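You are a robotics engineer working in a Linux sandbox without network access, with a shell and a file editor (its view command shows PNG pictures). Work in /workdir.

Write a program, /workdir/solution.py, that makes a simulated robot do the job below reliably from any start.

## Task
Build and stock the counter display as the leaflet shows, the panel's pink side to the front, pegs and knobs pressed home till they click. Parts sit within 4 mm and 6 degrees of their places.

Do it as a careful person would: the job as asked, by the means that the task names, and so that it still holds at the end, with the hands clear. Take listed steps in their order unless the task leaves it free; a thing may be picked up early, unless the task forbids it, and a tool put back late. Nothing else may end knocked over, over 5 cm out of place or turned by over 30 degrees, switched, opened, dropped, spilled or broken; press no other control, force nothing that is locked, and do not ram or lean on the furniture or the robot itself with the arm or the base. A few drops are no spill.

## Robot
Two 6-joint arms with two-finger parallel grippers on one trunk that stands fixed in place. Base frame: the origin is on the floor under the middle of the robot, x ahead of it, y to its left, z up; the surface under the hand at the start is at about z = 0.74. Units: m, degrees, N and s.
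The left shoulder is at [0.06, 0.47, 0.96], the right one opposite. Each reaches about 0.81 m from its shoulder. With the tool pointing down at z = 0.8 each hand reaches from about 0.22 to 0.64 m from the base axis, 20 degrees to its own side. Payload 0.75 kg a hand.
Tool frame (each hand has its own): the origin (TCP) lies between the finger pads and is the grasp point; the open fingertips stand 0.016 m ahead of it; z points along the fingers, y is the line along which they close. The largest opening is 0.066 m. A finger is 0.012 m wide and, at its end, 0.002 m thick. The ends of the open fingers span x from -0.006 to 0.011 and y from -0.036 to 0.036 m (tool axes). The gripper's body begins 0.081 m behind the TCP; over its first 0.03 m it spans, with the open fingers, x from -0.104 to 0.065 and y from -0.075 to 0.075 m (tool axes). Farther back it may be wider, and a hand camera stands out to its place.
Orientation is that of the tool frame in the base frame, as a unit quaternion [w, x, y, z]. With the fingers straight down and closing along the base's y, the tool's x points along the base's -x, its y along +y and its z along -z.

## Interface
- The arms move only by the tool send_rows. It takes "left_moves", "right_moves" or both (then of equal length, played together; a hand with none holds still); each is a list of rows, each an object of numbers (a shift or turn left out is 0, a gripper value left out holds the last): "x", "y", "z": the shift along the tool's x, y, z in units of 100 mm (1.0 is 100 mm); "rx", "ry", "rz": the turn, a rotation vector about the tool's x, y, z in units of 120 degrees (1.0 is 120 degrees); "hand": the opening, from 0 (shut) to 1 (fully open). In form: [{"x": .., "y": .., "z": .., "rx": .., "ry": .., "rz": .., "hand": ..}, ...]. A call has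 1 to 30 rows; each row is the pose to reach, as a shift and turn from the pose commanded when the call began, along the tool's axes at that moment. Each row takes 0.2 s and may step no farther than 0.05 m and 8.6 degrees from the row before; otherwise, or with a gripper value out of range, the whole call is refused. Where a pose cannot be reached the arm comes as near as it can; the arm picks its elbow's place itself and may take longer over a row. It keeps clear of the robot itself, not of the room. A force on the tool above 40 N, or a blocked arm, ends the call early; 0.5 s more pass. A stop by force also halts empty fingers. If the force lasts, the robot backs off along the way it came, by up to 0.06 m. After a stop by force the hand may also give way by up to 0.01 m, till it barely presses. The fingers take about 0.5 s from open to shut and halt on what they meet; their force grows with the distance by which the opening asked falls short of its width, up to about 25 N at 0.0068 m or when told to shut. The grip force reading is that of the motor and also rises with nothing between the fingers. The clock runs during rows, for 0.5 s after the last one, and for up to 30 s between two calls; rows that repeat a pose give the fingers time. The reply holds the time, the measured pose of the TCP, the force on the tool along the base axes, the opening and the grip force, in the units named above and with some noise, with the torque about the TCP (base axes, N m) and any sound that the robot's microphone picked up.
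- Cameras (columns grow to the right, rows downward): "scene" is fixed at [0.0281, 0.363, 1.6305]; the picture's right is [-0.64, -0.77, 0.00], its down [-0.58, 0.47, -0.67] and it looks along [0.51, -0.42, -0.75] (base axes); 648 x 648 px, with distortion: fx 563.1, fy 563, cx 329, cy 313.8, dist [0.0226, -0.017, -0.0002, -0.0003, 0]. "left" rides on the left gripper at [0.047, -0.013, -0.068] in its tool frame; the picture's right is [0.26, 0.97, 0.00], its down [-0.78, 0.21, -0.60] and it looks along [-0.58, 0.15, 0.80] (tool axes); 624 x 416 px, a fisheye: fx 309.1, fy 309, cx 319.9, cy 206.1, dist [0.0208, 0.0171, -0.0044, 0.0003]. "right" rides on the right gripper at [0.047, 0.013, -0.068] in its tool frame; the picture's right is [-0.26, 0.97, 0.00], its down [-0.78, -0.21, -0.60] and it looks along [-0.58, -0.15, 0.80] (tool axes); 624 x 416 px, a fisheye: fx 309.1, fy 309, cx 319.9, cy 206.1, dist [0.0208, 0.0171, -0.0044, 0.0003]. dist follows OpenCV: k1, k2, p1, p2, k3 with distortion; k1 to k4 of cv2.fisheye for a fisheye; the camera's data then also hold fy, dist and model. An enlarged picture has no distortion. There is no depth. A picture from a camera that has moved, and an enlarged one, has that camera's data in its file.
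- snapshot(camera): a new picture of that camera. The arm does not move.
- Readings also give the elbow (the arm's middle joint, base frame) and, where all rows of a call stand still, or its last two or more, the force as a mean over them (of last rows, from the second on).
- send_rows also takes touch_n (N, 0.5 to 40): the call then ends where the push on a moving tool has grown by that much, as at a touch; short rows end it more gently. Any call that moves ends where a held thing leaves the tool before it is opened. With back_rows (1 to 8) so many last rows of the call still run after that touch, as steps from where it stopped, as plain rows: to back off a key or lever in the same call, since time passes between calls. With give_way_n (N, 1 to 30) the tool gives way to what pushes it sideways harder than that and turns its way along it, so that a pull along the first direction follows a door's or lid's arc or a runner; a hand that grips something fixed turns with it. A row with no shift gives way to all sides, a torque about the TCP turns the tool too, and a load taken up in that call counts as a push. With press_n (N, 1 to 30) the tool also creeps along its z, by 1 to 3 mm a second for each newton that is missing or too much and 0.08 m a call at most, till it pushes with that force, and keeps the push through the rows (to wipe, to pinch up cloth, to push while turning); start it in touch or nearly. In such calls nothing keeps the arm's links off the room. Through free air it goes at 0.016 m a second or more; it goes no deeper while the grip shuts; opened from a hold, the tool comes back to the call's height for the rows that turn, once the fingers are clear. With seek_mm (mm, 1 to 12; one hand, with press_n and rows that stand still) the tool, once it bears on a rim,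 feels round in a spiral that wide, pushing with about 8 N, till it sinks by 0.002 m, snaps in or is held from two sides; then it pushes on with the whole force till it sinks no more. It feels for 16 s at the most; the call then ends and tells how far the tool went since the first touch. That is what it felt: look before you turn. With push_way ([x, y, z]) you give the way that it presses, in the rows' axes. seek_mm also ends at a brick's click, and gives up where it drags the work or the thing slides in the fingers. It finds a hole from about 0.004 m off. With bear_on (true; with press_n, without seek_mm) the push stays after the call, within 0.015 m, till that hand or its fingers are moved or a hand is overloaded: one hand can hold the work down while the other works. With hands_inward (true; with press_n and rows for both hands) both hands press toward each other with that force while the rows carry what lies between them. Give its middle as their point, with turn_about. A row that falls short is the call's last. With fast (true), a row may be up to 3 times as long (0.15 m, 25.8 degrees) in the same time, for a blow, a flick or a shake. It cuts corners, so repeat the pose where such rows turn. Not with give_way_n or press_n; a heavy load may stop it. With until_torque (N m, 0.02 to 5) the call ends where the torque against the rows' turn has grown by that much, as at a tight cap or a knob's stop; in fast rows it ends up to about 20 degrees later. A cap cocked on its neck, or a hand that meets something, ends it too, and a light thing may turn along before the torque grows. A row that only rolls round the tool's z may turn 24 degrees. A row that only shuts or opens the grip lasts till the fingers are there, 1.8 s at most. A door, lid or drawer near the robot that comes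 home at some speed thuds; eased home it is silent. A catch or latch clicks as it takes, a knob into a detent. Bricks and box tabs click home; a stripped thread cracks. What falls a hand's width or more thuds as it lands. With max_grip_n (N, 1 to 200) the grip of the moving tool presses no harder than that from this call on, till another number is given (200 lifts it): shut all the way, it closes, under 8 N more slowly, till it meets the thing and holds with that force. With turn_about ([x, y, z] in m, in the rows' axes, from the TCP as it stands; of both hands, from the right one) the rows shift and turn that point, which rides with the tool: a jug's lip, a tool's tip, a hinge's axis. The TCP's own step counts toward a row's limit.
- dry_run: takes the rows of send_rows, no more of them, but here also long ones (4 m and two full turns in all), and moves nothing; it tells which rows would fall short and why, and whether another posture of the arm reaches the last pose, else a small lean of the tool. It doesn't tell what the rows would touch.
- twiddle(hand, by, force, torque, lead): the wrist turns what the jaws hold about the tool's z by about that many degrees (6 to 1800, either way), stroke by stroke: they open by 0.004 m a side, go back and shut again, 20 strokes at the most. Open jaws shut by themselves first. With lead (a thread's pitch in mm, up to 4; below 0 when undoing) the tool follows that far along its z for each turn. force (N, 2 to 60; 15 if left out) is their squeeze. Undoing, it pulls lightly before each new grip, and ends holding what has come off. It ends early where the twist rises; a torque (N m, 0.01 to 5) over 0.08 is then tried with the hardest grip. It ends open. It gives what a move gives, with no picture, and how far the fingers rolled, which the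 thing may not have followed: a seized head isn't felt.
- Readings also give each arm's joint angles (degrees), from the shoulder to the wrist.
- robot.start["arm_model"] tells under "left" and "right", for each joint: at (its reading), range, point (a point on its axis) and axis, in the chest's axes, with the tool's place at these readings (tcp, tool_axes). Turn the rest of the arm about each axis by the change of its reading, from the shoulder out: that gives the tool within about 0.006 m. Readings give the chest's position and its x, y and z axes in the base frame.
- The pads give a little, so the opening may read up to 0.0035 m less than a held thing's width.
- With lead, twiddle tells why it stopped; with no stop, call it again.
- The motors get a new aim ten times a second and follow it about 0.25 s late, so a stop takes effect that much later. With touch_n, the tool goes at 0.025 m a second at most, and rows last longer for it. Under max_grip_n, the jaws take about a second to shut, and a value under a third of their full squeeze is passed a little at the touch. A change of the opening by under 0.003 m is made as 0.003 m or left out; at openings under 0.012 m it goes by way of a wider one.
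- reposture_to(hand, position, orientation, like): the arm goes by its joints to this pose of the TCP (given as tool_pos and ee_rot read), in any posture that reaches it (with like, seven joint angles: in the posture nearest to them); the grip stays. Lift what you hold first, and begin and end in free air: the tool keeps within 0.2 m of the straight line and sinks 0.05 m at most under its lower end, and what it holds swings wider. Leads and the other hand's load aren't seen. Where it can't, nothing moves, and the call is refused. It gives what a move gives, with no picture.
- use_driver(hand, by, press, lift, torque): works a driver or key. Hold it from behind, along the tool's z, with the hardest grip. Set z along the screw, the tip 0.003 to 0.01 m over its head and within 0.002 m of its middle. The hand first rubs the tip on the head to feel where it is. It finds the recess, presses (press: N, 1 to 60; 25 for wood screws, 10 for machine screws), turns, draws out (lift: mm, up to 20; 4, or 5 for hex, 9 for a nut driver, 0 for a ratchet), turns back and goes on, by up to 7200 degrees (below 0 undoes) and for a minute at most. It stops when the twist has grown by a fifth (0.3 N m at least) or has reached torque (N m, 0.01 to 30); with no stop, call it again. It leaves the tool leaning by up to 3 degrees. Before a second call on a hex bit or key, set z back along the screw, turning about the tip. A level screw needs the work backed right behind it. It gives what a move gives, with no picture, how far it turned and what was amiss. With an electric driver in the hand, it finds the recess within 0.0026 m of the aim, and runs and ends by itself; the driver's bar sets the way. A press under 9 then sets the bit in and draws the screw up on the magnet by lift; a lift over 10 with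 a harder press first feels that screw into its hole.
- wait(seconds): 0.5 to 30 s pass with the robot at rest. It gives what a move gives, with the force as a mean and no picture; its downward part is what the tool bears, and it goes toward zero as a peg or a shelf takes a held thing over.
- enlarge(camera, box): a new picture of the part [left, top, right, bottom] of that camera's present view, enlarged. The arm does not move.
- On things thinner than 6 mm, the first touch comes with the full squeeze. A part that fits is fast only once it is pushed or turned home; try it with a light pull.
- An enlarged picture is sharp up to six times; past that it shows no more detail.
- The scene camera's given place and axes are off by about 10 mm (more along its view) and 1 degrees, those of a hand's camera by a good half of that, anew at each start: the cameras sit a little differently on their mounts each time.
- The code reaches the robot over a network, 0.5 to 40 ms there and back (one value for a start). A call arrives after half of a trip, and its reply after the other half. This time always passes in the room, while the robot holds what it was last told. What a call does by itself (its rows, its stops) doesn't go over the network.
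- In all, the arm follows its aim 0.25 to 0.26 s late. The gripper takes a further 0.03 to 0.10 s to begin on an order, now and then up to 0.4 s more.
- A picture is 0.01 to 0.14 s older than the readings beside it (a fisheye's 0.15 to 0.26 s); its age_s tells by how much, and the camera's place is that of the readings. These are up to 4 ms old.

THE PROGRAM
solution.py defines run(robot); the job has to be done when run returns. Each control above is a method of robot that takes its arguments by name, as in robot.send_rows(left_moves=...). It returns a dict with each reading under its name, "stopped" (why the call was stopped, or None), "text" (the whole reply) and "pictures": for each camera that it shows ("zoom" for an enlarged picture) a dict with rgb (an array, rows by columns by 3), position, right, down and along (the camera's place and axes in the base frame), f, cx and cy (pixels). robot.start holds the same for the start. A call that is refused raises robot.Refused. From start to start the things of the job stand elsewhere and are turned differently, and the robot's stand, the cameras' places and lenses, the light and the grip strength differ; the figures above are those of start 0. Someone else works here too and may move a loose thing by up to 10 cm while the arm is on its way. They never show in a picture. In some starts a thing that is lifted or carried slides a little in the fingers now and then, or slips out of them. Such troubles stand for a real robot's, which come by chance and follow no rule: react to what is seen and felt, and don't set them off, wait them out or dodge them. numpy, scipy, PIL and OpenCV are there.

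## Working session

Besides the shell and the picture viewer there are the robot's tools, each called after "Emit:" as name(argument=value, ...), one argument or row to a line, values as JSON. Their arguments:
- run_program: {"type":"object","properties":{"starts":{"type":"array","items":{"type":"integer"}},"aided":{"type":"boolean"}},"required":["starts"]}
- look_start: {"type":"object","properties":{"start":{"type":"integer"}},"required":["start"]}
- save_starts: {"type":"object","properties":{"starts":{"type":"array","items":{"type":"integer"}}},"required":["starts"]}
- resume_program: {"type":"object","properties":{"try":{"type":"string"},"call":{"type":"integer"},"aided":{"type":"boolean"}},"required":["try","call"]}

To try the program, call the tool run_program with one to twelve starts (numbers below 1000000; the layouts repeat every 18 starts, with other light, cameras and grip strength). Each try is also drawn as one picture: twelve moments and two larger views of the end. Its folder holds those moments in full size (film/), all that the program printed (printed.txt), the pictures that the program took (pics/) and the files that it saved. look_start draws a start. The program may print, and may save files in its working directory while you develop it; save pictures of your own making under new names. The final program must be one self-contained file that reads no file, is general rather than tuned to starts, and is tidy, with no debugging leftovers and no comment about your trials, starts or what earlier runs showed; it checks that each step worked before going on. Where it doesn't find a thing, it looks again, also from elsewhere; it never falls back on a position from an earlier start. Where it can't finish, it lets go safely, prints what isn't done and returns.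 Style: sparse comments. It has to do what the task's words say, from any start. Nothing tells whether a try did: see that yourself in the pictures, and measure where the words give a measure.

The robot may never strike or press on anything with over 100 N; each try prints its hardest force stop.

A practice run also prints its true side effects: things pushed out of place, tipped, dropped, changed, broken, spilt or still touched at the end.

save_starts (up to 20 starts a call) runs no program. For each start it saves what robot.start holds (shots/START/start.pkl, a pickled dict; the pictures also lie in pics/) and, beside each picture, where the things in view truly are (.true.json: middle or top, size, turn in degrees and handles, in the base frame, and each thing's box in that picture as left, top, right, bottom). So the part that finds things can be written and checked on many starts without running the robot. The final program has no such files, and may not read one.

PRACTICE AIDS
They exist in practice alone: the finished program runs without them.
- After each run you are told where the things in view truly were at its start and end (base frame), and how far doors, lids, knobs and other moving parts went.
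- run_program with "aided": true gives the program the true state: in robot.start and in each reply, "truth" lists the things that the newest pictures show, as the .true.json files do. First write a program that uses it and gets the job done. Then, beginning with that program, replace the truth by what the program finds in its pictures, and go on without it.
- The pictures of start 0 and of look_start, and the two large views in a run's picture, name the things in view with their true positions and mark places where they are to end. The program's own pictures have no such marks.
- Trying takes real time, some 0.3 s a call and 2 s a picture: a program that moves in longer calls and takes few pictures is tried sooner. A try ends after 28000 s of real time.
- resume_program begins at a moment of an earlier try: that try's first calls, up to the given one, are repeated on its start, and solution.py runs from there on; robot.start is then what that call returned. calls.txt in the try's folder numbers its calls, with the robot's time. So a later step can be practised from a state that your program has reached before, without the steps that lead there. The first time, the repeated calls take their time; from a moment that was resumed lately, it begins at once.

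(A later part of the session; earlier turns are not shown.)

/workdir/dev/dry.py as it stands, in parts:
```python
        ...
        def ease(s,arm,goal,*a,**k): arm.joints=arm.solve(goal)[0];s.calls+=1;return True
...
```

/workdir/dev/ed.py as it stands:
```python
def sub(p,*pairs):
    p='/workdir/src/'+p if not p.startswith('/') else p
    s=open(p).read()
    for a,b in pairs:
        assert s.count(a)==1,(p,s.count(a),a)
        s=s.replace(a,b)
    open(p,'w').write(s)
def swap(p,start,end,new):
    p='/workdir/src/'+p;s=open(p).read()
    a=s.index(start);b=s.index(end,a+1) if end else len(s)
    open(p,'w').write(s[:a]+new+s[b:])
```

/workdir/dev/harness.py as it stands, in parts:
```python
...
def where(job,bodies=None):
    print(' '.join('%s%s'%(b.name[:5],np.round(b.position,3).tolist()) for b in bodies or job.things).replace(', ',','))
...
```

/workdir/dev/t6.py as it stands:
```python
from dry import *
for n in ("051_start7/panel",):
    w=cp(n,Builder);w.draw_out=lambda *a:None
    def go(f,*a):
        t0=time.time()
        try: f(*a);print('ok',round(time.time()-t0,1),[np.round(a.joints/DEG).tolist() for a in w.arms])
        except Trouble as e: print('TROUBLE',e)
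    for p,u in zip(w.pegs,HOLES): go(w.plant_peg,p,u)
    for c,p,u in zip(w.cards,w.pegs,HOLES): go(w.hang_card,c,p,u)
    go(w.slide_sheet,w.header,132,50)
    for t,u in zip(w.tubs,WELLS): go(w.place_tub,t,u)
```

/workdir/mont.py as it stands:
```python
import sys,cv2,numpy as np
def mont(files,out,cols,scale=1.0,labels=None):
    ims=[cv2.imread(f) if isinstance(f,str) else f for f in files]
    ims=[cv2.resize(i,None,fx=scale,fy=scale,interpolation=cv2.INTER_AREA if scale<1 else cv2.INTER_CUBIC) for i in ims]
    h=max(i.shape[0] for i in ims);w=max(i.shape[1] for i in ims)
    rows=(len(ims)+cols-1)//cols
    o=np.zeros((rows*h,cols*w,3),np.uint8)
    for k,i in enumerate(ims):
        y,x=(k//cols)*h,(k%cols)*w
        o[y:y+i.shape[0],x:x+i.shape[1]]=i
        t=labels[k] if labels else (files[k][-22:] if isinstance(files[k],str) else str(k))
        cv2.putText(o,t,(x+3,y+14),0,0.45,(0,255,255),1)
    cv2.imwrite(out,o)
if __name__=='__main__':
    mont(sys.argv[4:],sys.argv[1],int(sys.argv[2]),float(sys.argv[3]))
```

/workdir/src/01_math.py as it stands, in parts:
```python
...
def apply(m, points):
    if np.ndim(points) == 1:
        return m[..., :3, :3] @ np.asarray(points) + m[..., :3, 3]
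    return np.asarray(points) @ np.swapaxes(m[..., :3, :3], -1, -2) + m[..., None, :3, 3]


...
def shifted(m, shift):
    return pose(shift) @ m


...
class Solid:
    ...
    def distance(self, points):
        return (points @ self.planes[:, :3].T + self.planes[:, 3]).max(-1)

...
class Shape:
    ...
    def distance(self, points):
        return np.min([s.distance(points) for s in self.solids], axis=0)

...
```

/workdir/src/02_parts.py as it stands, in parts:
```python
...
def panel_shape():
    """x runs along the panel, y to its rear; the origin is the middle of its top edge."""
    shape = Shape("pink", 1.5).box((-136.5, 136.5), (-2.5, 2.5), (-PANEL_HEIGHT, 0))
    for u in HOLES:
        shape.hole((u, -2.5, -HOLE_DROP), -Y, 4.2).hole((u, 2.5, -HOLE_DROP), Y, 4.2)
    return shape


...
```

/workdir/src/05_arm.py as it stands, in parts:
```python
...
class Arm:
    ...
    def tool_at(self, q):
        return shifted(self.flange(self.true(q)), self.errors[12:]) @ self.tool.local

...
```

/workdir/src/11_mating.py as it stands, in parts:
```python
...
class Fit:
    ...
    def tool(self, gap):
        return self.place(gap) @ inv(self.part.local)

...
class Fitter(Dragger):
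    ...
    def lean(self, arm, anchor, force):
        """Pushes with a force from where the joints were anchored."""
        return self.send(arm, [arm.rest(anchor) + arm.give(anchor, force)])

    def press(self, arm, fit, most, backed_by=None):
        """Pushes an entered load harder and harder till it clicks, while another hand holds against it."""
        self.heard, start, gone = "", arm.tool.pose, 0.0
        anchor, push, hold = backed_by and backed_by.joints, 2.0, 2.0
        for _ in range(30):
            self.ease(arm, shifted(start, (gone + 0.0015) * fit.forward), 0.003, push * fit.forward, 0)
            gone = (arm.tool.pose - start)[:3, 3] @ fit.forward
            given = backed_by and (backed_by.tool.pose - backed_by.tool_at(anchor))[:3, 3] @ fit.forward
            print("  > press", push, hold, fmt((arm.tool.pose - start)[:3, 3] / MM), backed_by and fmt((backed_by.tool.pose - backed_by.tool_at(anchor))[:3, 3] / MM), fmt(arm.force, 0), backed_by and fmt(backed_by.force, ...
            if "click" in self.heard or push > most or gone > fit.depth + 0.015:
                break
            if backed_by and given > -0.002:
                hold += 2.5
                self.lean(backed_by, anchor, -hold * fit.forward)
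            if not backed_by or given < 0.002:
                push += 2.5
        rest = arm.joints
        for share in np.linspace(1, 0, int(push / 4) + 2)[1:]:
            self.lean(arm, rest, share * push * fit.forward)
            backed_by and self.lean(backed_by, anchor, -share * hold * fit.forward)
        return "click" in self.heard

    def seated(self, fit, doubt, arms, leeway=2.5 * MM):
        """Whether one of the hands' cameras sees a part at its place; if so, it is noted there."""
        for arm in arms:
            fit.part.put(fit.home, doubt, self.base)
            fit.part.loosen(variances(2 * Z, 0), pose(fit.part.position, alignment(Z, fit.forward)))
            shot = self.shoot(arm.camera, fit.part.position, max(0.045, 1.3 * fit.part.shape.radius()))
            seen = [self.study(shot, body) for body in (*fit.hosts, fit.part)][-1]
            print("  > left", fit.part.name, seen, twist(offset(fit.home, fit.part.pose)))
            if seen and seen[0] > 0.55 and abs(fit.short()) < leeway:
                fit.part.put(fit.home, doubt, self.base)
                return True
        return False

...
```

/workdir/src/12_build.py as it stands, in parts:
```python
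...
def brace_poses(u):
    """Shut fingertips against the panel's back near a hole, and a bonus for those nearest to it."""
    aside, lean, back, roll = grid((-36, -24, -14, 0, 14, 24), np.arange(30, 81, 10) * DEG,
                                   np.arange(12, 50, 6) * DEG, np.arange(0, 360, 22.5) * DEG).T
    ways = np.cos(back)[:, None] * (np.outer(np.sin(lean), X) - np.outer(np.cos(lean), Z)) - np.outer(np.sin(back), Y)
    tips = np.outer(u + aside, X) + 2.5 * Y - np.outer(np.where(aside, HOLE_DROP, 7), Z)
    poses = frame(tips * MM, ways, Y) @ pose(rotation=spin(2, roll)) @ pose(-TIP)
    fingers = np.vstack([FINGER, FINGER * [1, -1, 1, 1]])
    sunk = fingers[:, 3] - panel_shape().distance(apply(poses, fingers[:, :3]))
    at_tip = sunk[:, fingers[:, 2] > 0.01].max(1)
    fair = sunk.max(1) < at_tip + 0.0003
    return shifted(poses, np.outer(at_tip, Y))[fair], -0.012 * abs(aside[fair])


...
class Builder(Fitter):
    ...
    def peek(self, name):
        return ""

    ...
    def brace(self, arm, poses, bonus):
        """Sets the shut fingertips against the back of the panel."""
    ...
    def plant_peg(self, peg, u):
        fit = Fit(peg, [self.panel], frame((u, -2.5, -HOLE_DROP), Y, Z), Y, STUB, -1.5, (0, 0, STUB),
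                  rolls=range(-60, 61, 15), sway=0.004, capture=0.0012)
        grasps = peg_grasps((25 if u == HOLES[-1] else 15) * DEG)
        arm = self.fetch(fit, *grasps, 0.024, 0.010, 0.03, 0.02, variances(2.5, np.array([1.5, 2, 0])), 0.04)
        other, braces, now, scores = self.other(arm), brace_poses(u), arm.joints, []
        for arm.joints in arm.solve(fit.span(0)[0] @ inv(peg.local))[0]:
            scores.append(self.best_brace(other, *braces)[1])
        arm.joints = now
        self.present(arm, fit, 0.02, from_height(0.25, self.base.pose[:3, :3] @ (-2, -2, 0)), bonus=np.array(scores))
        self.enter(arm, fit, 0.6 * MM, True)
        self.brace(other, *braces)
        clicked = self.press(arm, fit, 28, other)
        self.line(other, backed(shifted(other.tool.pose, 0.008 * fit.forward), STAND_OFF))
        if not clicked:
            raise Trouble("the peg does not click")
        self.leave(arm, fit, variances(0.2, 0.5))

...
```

```bash
cd /workdir; ./lg 059 | grep -v "see " | tail -75
```

```text
#243 {'right': 3} [0.3687, 0.0713, 0.8962] F[-10.0, -14.3, 1.2] w0.0086 g32.7
  > eased peg aside [0.0 -0.9 -0.8] gaps [3.7] sd [0.32 0.30 0.29] tilt [0.2 -0.0 -0.2]
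#244 {'right': 8} [0.3765, 0.0736, 0.8976] F[-13.2, -17.9, 0.4] w0.0086 g32.9
  > pecked peg aside [-0.0 1.0 0.4] gaps [-4.2] sd [0.39 0.37 0.37] tilt [0.5 -0.3 -0.2]
  > seen peg aside [-0.1 1.2 -0.0] gaps [-0.8] sd [0.33 0.46 0.23] tilt [-1.1 0.6 -0.2]
GRASP brace [-96.0 5.7 -7.0] [0.62 -0.59 -0.52] -0.27
#246 {'left': 22} [0.4653, 0.1243, 0.9417] F[-10.2, 3.1, -3.6] w0.0 g24.2
#247 {'left': 5} [0.4648, 0.1239, 0.9416] F[-14.3, 5.8, 1.8] w0.0 g24.0
#249 {'left': 6} [0.4511, 0.1062, 0.9279] F[25.6, -10.0, -2.8] w0.0 g23.4
#251 {'left': 7} [0.439, 0.0938, 0.9185] F[6.1, -1.1, 4.9] w0.0 g24.3
#252 {'left': 3} [0.4363, 0.0925, 0.9196] F[24.4, -11.2, -4.3] w0.0 g24.1
#253 {'left': 4} [0.434, 0.0932, 0.9196] F[26.3, -10.2, -4.9] w0.0 g23.5
  > braced [-1.0 -1.8 -1.6][-0.1 -0.5 0.3] [26 48 62 60 93 -18]
#254 {'right': 3} [0.3765, 0.0761, 0.8983] F[-15.2, -19.0, -0.3] w0.0086 g33.3
  > press 2.0 2.0 [0.5 1.1 1.2] [0.0 -0.0 0.1] [-15 -19 -0] [24 -10 -4] [[[0.359, -0.014, 0.757], -88.0, 0, [0.74, 0.774]]] [[[0.409, -0.009, 0.843], -88.0, 89, [0.774, 0.913]]]
#257 {'left': 1} [0.4333, 0.0934, 0.9202] F[-9.3, 4.2, -2.2] w0.0 g23.9
#258 {'right': 3} [0.3776, 0.0751, 0.8974] F[-7.1, -4.3, 3.8] w0.0086 g33.1
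  > press 4.5 4.5 [1.6 0.1 0.3] [-0.3 0.5 0.9] [-7 -4 4] [-2 2 -1] [[[0.359, -0.014, 0.757], -88.0, 0, [0.74, 0.774]]] [[[0.409, -0.009, 0.842], -88.0, 89, [0.774, 0.91]]]
#261 {'left': 1} [0.4337, 0.0936, 0.9206] F[5.7, -0.3, -2.6] w0.0 g24.1
#262 {'right': 3} [0.3781, 0.0769, 0.8985] F[-11.7, -8.2, 4.6] w0.0086 g33.5
  > press 7.0 7.0 [2.1 1.9 1.4] [0.0 0.5 1.3] [-12 -8 5] [8 -1 -2] [[[0.359, -0.014, 0.757], -88.0, 0, [0.74, 0.774]]] [[[0.409, -0.008, 0.844], -88.0, 89, [0.775, 0.914]]]
#265 {'left': 1} [0.4341, 0.0938, 0.921] F[13.7, -2.7, -2.5] w0.0 g23.9
#266 {'right': 3} [0.379, 0.0767, 0.8985] F[-4.2, 6.9, -3.8] w0.0086 g32.7
  > press 9.5 9.5 [3.0 1.7 1.4] [-0.1 0.5 1.5] [-4 7 -4] [12 -2 -1] [[[0.359, -0.014, 0.757], -88.0, 0, [0.74, 0.774]]] [[[0.409, -0.009, 0.844], -88.0, 89, [0.775, 0.914]]]
#269 {'left': 1} [0.4338, 0.0938, 0.9212] F[18.4, -3.0, -2.1] w0.0 g23.8
#270 {'right': 3} [0.3797, 0.0772, 0.8978] F[-4.3, 12.1, 3.4] w0.0086 g32.7
  > press 12.0 12.0 [3.7 2.2 0.8] [-0.3 0.6 1.6] [-4 12 3] [18 -4 -3] [[[0.359, -0.014, 0.757], -88.0, 0, [0.74, 0.774]]] [[[0.409, -0.008, 0.845], -88.0, 89, [0.775, 0.915]]]
#273 {'left': 1} [0.4314, 0.0938, 0.9219] F[10.9, -0.6, -2.0] w0.0 g23.8 heard: snap
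#274 {'right': 3} [0.3816, 0.0763, 0.8975] F[-25.2, -20.4, 0.3] w0.0086 g33.1
  > press 14.5 14.5 [5.6 1.3 0.5] [-2.7 0.6 2.4] [-25 -20 0] [16 -2 -2] [[[0.359, -0.014, 0.757], -88.0, 0, [0.74, 0.774]]] [[[0.408, -0.009, 0.843], -88.0, 90, [0.774, 0.912]]]
#277 {'right': 3} [0.382, 0.0766, 0.8976] F[-24.5, -14.6, 1.8] w0.0086 g33.8
  > press 17.0 14.5 [6.0 1.6 0.6] [-2.3 0.9 2.5] [-24 -15 2] [16 -2 -2] [[[0.359, -0.014, 0.757], -88.0, 0, [0.74, 0.774]]] [[[0.408, -0.009, 0.844], -88.0, 89, [0.774, 0.913]]]
#280 {'right': 3} [0.3824, 0.0766, 0.8975] F[-18.2, -2.7, 6.5] w0.0086 g32.8
  > press 19.5 14.5 [6.4 1.6 0.5] [-1.6 1.4 2.3] [-18 -3 6] [16 -1 -1] [[[0.359, -0.014, 0.757], -88.0, 0, [0.74, 0.774]]] [[[0.408, -0.009, 0.844], -88.0, 89, [0.774, 0.913]]]
#283 {'left': 1} [0.4326, 0.0947, 0.922] F[10.2, 2.7, -2.2] w0.0 g23.6
#284 {'right': 3} [0.3832, 0.0773, 0.8978] F[-31.2, -16.9, 0.5] w0.0086 g33.0
  > press 22.0 17.0 [7.3 2.3 0.8] [-0.9 2.0 3.0] [-31 -17 0] [9 3 -3] [[[0.359, -0.014, 0.757], -88.0, 0, [0.74, 0.774]]] [[[0.409, -0.008, 0.844], -88.0, 89, [0.775, 0.914]]]
#287 {'left': 1} [0.4331, 0.0953, 0.9228] F[7.8, 4.8, -2.4] w0.0 g24.1
#288 {'right': 3} [0.3834, 0.0772, 0.8977] F[-16.4, 8.1, 1.8] w0.0086 g32.8
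  > press 24.5 19.5 [7.4 2.2 0.7] [-0.8 1.9 3.5] [-16 8 2] [8 5 -2] [[[0.359, -0.014, 0.757], -88.0, 0, [0.74, 0.774]]] [[[0.409, -0.008, 0.844], -88.0, 89, [0.775, 0.914]]]
#291 {'left': 1} [0.4332, 0.0955, 0.9244] F[5.7, 7.2, -2.5] w0.0 g23.6
#292 {'right': 3} [0.3853, 0.0762, 0.8978] F[-17.0, 4.3, -1.9] w0.0086 g32.8
  > press 27.0 22.0 [9.3 1.2 0.8] [-3.4 0.8 6.8] [-17 4 -2] [-1 5 0] [[[0.359, -0.014, 0.757], -88.0, 0, [0.74, 0.775]]] [[[0.412, -0.01, 0.843], -89.0, 88, [0.775, 0.912]]]
#295 {'right': 3} [0.3895, 0.0751, 0.8966] F[-2.5, -4.2, 0.1] w0.0086 g33.0  stopped in row 3 (right hand): the force on the tool passed its limit at 40 N 
  > press 29.5 22.0 [13.5 0.1 -0.4] [-6.6 -1.1 6.1] [-2 -4 0] [2 0 0] [[[0.365, -0.013, 0.757], -89.0, 0, [0.74, 0.774]]] [[[0.413, -0.01, 0.842], -89.0, 90, [0.774, 0.91]]]
#298 {'right': 2} [0.3926, 0.0763, 0.8977] F[-14.0, 8.9, 2.3] w0.0086 g33.1 
#299 {'left': 1} [0.4316, 0.0947, 0.9271] F[-2.3, 2.8, 1.6] w0.0 g27.0 
#300 {'right': 1} [0.3937, 0.0765, 0.8977] F[-18.0, -3.0, -1.5] w0.0086 g33.1 
#301 {'left': 1} [0.4321, 0.0946, 0.9272] F[-6.0, 3.7, -0.2] w0.0 g26.4 
#302 {'right': 1} [0.3944, 0.0762, 0.898] F[-9.0, 8.0, 0.3] w0.0086 g33.1 
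#303 {'left': 1} [0.4324, 0.0942, 0.9272] F[-1.7, -0.5, -0.1] w0.0 g26.8 
#304 {'right': 1} [0.3944, 0.0759, 0.898] F[-14.7, -8.4, -3.7] w0.0086 g32.7 
#305 {'left': 1} [0.4324, 0.0939, 0.9271] F[-9.3, 2.4, 0.0] w0.0 g26.7 
#306 {'right': 1} [0.3943, 0.076, 0.898] F[-5.8, 1.8, -0.9] w0.0086 g32.6 
#307 {'left': 1} [0.4325, 0.0935, 0.9272] F[0.4, -4.5, 1.2] w0.0 g26.6 
#308 {'right': 1} [0.3943, 0.0758, 0.898] F[0.7, 8.6, -0.3] w0.0086 g33.3 
#309 {'left': 1} [0.4325, 0.0934, 0.927] F[-3.9, -2.1, 1.9] w0.0 g26.5 
#310 {'right': 1} [0.3942, 0.0751, 0.8978] F[-0.8, 0.4, -3.2] w0.0086 g32.6 
#311 {'left': 1} [0.4324, 0.093, 0.9267] F[-19.5, 3.1, -0.1] w0.0 g26.4 
#312 {'right': 1} [0.3942, 0.0747, 0.8977] F[11.5, 14.4, 0.6] w0.0086 g33.0 
#313 {'left': 1} [0.4493, 0.1038, 0.9247] F[-7.5, 3.0, -1.5] w0.0 g23.9 
#314 {'left': 8} [0.4953, 0.1491, 0.9501] F[-26.8, 8.1, 0.0] w0.0 g24.1 
the peg does not click
Traceback (most recent call last):
  File "/workdir/dev/harness.py", line 85, in steps
    try: job.persist(f,*a)
         ~~~~~~~~~~~^^^^^^
  File "/workdir/src/12_build.py", line 235, in persist
    raise trouble
  File "/workdir/src/12_build.py", line 231, in persist
    return step(*parts)
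  File "/workdir/src/12_build.py", line 188, in plant_peg
    raise Trouble("the peg does not click")
lib.Trouble: the peg does not click
```

View /workdir/runs/059_start7/film.png

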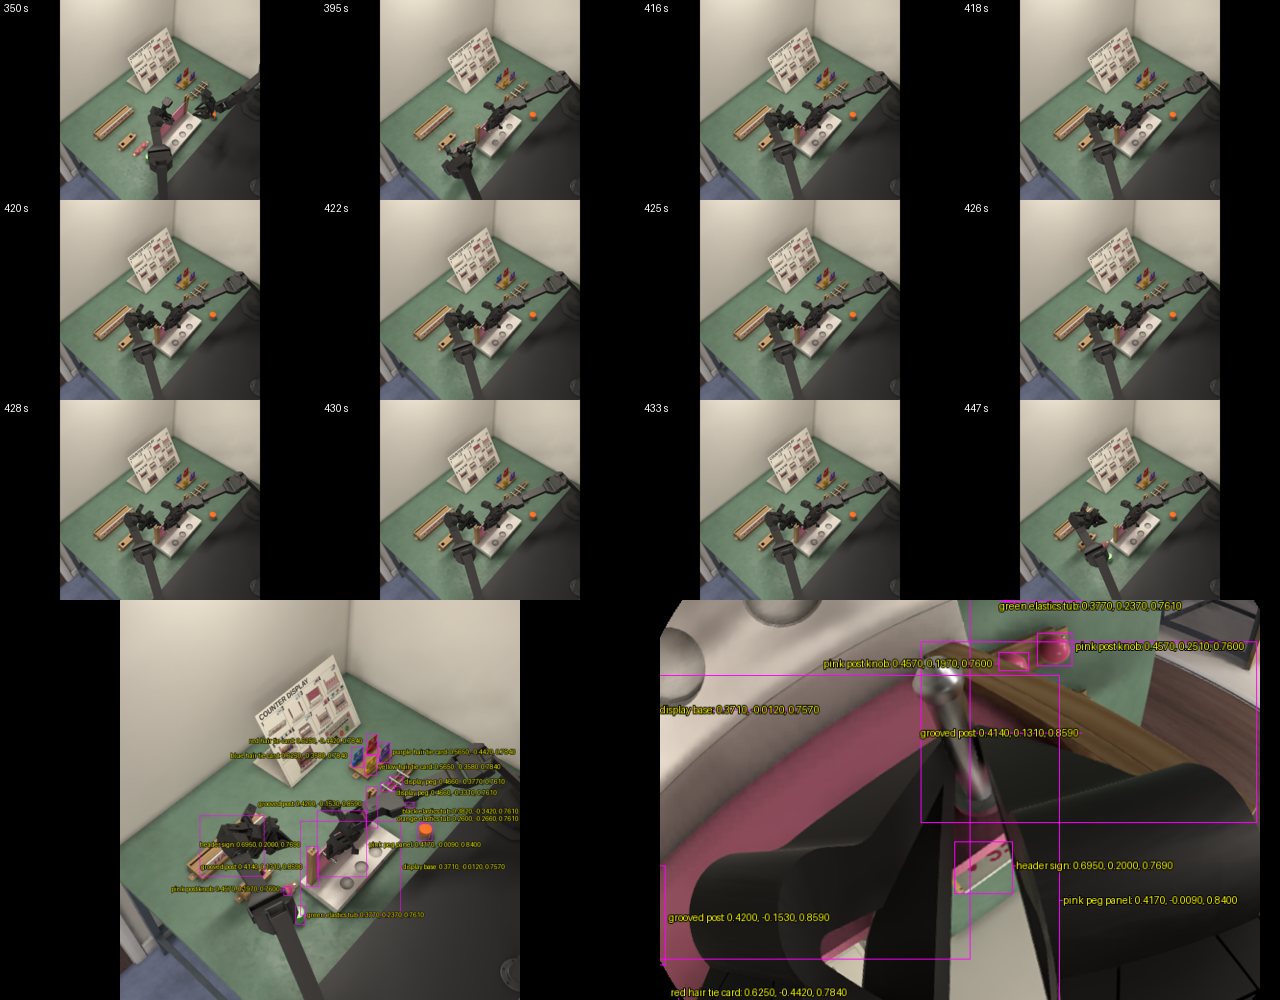

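```bash
cd /workdir; grep -h "heard" runs/*/log.txt | sed 's/.*heard/heard/' | cut -c1-60 | sort | uniq -c | sort -rn | head; cat > /tmp/e.py <<'EOF'
from ed import *
swap('11_mating.py','    def press(self','    def seated(','''    def clicked(self):
        return any(sound in self.heard for sound in ("snap", "click"))

    def press(self, arm, fit, most, brace=None):
        """Pushes an entered load harder and harder till it clicks; another hand may hold against it."""
        self.heard, start, gone, given = "", arm.tool.pose, 0.0, 0.0
        anchor, push, hold = brace and brace.joints, 2.0, 2.0
        while push <= most and gone < fit.depth + 0.012 and abs(given) < 0.008:
            self.ease(arm, shifted(start, (gone + 0.0015) * fit.forward), 0.003, push * fit.forward, 0)
            gone = (arm.tool.pose - start)[:3, 3] @ fit.forward
            if brace:
                given = (brace.tool.pose - brace.tool_at(anchor))[:3, 3] @ fit.forward
            print("  > press", push, hold, fmt((arm.tool.pose - start)[:3, 3] / MM), brace and fmt((brace.tool.pose - brace.tool_at(anchor))[:3, 3] / MM), fmt(arm.force, 0), brace and fmt(brace.force, 0), self.peek(fit.hosts[0].name))
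            if self.clicked():
                break
            push += 2.5 if given < 0.002 else 0.5
            if brace:
                hold += 2.5 if given > -0.002 else 0.5
                self.lean(brace, anchor, -hold * fit.forward)
        for share in np.linspace(1, 0, int(push / 4) + 2)[1:]:
            self.lean(arm, arm.joints, share * push * fit.forward)
            if brace:
                self.lean(brace, brace.joints, -share * hold * fit.forward)
        return self.clicked()

''')
sub('12_build.py',
("np.where(aside, HOLE_DROP, 7)","HOLE_DROP + 13 * (aside == 0)"),
("    sunk = fingers[:, 3] - panel_shape().distance(apply(poses, fingers[:, :3]))",
 "    pierced = panel_shape().box((u - 5, u + 5), (0, 5.5), (-HOLE_DROP - 5, 5 - HOLE_DROP))\n    sunk = fingers[:, 3] - pierced.distance(apply(poses, fingers[:, :3]))"),
("self.press(arm, fit, 28, other)","self.press(arm, fit, 24, other)"))
EOF
./py /tmp/e.py; time ./py t6.py | head -12
```

```text
      1 heard: snap
GRASP peg right [0.0 -3.6 -23.3] z [0.00 -0.97 0.26] x [0.00 -0.26 -0.97] -0.26
GRASP brace [-82.0 5.5 -18.0] [0.76 -0.59 -0.28] -0.48
ok 6.8 [[20.0, 53.0, 63.0, 72.0, 97.0, -15.0], [-58.0, 32.0, 73.0, -5.0, 43.0, -58.0]]
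GRASP peg right [0.0 -3.7 -23.4] z [0.00 -0.98 0.17] x [0.00 -0.17 -0.98] -0.23
GRASP brace [-32.0 5.9 -31.0] [0.66 -0.50 -0.56] 0.01
ok 5.7 [[28.0, 51.0, 55.0, 59.0, 87.0, 8.0], [-56.0, 32.0, 67.0, -1.0, 64.0, -56.0]]
GRASP peg right [0.0 -3.6 -23.3] z [0.00 -0.97 0.26] x [0.00 0.26 0.97] -0.15
GRASP brace [18.0 6.4 -18.0] [0.79 -0.41 -0.46] -0.22
ok 5.8 [[31.0, 49.0, 61.0, 69.0, 77.0, -0.0], [-55.0, 19.0, 89.0, 3.0, 52.0, 123.0]]
GRASP peg right [0.0 -3.6 -23.3] z [0.00 -0.97 0.26] x [0.00 0.26 0.97] -0.21
GRASP brace [72.0 4.0 -18.0] [0.79 -0.41 -0.46] -1.36
ok 6.3 [[35.0, 57.0, 46.0, 68.0, 75.0, -81.0], [-59.0, 29.0, 73.0, 20.0, 83.0, 121.0]]
real	0m47.447s
user	1m4.731s
sys	0m0.721s
```

Emit:
resume_program(
  try="051_start7",
  call=221,
  aided=true,
)

```text
start 7: the program ran to its end; ended at 436 s after 63 calls; force stops 0; side effects: none; picture: runs/060_start7/film.png
truly, at the start (base frame, m): display base middle [0.593, -0.125, 0.757], turned -93.0 degrees; grooved post middle [0.555, 0.28, 0.854], turned -180.0 degrees; grooved post middle [0.555, 0.21, 0.854], turned -180.0 degrees; pink peg panel middle [0.746, 0.2, 0.81], turned -90.0 degrees; header sign middle [0.695, 0.2, 0.769], turned -90.0 degrees; red hair tie card middle [0.625, -0.442, 0.784], turned -90.0 degrees; yellow hair tie card middle [0.565, -0.358, 0.784], turned -90.0 degrees; blue hair tie card middle [0.625, -0.358, 0.784], turned -90.0 degrees; purple hair tie card middle [0.565, -0.442, 0.784], turned -90.0 degrees; black elastics tub middle [0.414, -0.186, 0.761], turned -135.0 degrees; orange elastics tub middle [0.426, -0.077, 0.761], turned 47.0 degrees; green elastics tub middle [0.57, 0.105, 0.761], turned 68.0 degrees; pink post knob middle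 [0.457, 0.251, 0.76], turned -91.0 degrees; pink post knob middle [0.457, 0.197, 0.76], turned -93.0 degrees; display peg middle [0.466, -0.331, 0.761], turned -90.0 degrees; display peg middle [0.466, -0.377, 0.761], turned -90.0 degrees
truly, at the end (base frame, m): display base middle [0.359, -0.014, 0.757], turned -88.0 degrees; grooved post middle [0.402, 0.13, 0.858], turned -88.0 degrees; grooved post middle [0.411, -0.154, 0.858], turned 92.0 degrees; pink peg panel middle [0.407, -0.01, 0.84], turned -88.0 degrees; header sign middle [0.695, 0.2, 0.769], turned -90.0 degrees; red hair tie card middle [0.625, -0.442, 0.784], turned -90.0 degrees; yellow hair tie card middle [0.565, -0.358, 0.784], turned -90.0 degrees; blue hair tie card middle [0.625, -0.358, 0.784], turned -90.0 degrees; purple hair tie card middle [0.565, -0.442, 0.784], turned -90.0 degrees; orange elastics tub middle [0.26, -0.266, 0.761], turned 16.0 degrees; green elastics tub middle [0.377, 0.237, 0.761], turned 98.0 degrees; pink post knob middle [0.457, 0.251, 0.76], turned -91.0 degrees; pink post knob middle [0.457, 0.197, 0.76], turned -93.0 degrees; display peg middle [0.466, -0.331, 0.761], turned -90.0 degrees; display peg middle [0.466, -0.377, 0.761], turned -90.0 degrees; display peg middle [0.466, -0.423, 0.761], turned -90.0 degrees
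FAILED peg0 lib.Lost: the peg is not where it was
```

```bash
cd /workdir; ./lg 060 | tail -62 | head -52; ls runs/060*/ov | tail -5
```

```text
   see 0248_007_l panel 0.69 134 [-0.2 -1.1 0.2][0.2 -0.3 -0.6]
   see 0248_007_l post 0.48 116 [0.2 1.6 1.3][-0.3 0.2 -0.1]
   see 0248_007_l post 0.34 64 [-0.0 -1.0 0.0][0.0 0.1 0.1]
#249 {'left': 6} [0.4499, 0.1074, 0.903] F[5.5, -1.8, 5.1] w0.0 g24.5
   see 0250_008_l panel 0.64 98 [-0.1 -0.1 0.1][0.0 -0.1 -0.1]
   see 0250_008_l post 0.28 64 [0.6 1.1 -0.2][0.0 -0.0 -0.2]
   see 0250_008_l post 0.38 77 [-0.1 -0.4 -0.5][-0.4 0.1 0.1]
#251 {'left': 6} [0.4385, 0.0942, 0.8956] F[22.1, -9.6, -5.4] w0.0 g24.0
#252 {'left': 3} [0.436, 0.094, 0.8959] F[18.7, -8.0, -5.5] w0.0 g23.8
#253 {'left': 4} [0.4339, 0.0936, 0.8966] F[21.6, -9.9, -6.3] w0.0 g24.0
  > braced [-1.7 -2.0 -1.2][-0.1 -0.2 0.6] [26 46 70 61 85 -23]
#254 {'right': 3} [0.3757, 0.0744, 0.898] F[-11.8, -14.9, 2.5] w0.0086 g32.9
  > press 2.0 2.0 [0.0 0.1 0.4] [-0.1 0.1 0.1] [-12 -15 2] [20 -10 -6] [[[0.409, -0.01, 0.841], -88.0, 88, [0.774, 0.908]]]
#256 {'left': 1} [0.4335, 0.0934, 0.8968] F[-0.3, 1.4, -2.5] w0.0 g23.6
#257 {'right': 3} [0.3773, 0.0749, 0.8984] F[-14.6, -17.8, 2.0] w0.0086 g33.1
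  > press 4.5 4.5 [1.6 0.6 0.8] [-0.0 0.1 0.5] [-15 -18 2] [1 1 -3] [[[0.409, -0.009, 0.842], -88.0, 88, [0.774, 0.91]]]
#259 {'left': 1} [0.4332, 0.094, 0.8979] F[-3.5, 3.2, -2.0] w0.0 g24.4
#260 {'right': 3} [0.3785, 0.0755, 0.8985] F[-13.8, -12.0, 3.1] w0.0086 g32.7
  > press 7.0 7.0 [2.8 1.2 0.9] [-0.3 0.8 1.7] [-14 -12 3] [-2 3 -1] [[[0.409, -0.009, 0.843], -88.0, 88, [0.774, 0.912]]]
#262 {'left': 1} [0.4336, 0.0943, 0.8985] F[-3.0, 5.9, -1.9] w0.0 g24.1
#263 {'right': 3} [0.3791, 0.0759, 0.8985] F[-9.0, -1.9, 5.6] w0.0086 g32.9
  > press 9.5 9.5 [3.4 1.6 0.9] [-0.2 0.6 2.3] [-9 -2 6] [-1 5 -1] [[[0.409, -0.009, 0.844], -88.0, 88, [0.774, 0.913]]]
#265 {'left': 1} [0.4337, 0.0943, 0.8989] F[10.4, -0.7, -2.6] w0.0 g24.0
#266 {'right': 3} [0.3796, 0.0757, 0.8984] F[-22.3, -17.6, 1.0] w0.0086 g33.0
  > press 12.0 12.0 [3.9 1.4 0.8] [-0.3 0.7 2.3] [-22 -18 1] [20 -4 -2] [[[0.409, -0.009, 0.843], -88.0, 88, [0.774, 0.912]]]
#268 {'left': 1} [0.4317, 0.0951, 0.8992] F[1.5, 4.2, -1.0] w0.0 g23.9 heard: snap
#269 {'right': 3} [0.3817, 0.0741, 0.8977] F[-6.9, 8.1, 1.1] w0.0086 g32.6
  > press 14.5 14.5 [6.0 -0.2 0.1] [-2.1 1.5 2.9] [-7 8 1] [4 5 -1] [[[0.408, -0.01, 0.841], -88.0, 89, [0.774, 0.907]]]
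#271 {'right': 1} [0.3818, 0.0743, 0.8975] F[-9.5, 0.6, 0.8] w0.0086 g32.4
#272 {'left': 1} [0.4318, 0.096, 0.9011] F[0.6, 4.5, -3.0] w0.0 g23.6
#273 {'right': 1} [0.3814, 0.0746, 0.8976] F[0.9, 10.9, 3.1] w0.0086 g32.8
#274 {'left': 1} [0.4317, 0.0959, 0.9026] F[7.3, -1.3, -1.9] w0.0 g24.2
#275 {'right': 1} [0.3815, 0.0744, 0.8973] F[2.2, 7.9, 0.9] w0.0086 g33.4
#276 {'left': 1} [0.4313, 0.096, 0.9032] F[-4.8, 2.4, 0.1] w0.0 g23.7
#277 {'right': 1} [0.381, 0.0745, 0.8976] F[-2.6, -3.5, -1.3] w0.0086 g33.0
#278 {'left': 1} [0.4315, 0.0966, 0.9043] F[-13.7, 7.0, -1.5] w0.0 g23.9
#279 {'left': 8} [0.4625, 0.1268, 0.9275] F[-22.6, 7.5, 0.6] w0.0 g24.2
#280 {'right': 2} [0.381, 0.0741, 0.8975] F[7.1, 8.9, -0.8] w0.0086 g32.6
#281 {'right': 1} [0.3808, 0.0736, 0.8969] F[-2.2, -3.25, -1.04] w0.0238 g0.1
#282 {'right': 8} [0.3697, 0.0507, 0.933] F[10.3, 16.8, -2.0] w0.0238 g0.1
   see 0283_009_l panel 0.31 73 [-0.0 0.3 -0.2][-0.0 0.0 0.0]
   see 0283_009_l peg out of sight
  > left peg None [-0.0 0.0 -0.0][-0.0 -0.0 -0.0]
   see 0284_010_r panel 0.23 14 [0.0 -0.0 -0.0][0.0 0.0 -0.0]
   see 0284_010_r peg 0.97 212 [0.5 -0.1 -4.8][-0.9 1.5 0.0]
  > left peg (np.float64(0.9692028841413387), np.float64(212.25543162695317)) [0.2 -0.0 -4.6][-0.7 1.2 0.0]
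the peg is not where it was
Traceback (most recent call last):
  File "/workdir/dev/harness.py", line 85, in steps
    try: job.persist(f,*a)
         ~~~~~~~~~~~^^^^^^
  File "/workdir/src/12_build.py", line 236, in persist
0245_006_l.jpg
0248_007_l.jpg
0250_008_l.jpg
0283_009_l.jpg
0284_010_r.jpg
```

```bash
cd /workdir; python3 mont.py v/a.png 2 1 runs/060*/ov/0248_007_l.jpg runs/060*/ov/0250_008_l.jpg runs/060*/ov/0283_009_l.jpg runs/060*/ov/0284_010_r.jpg
```

```text
(no output)
```

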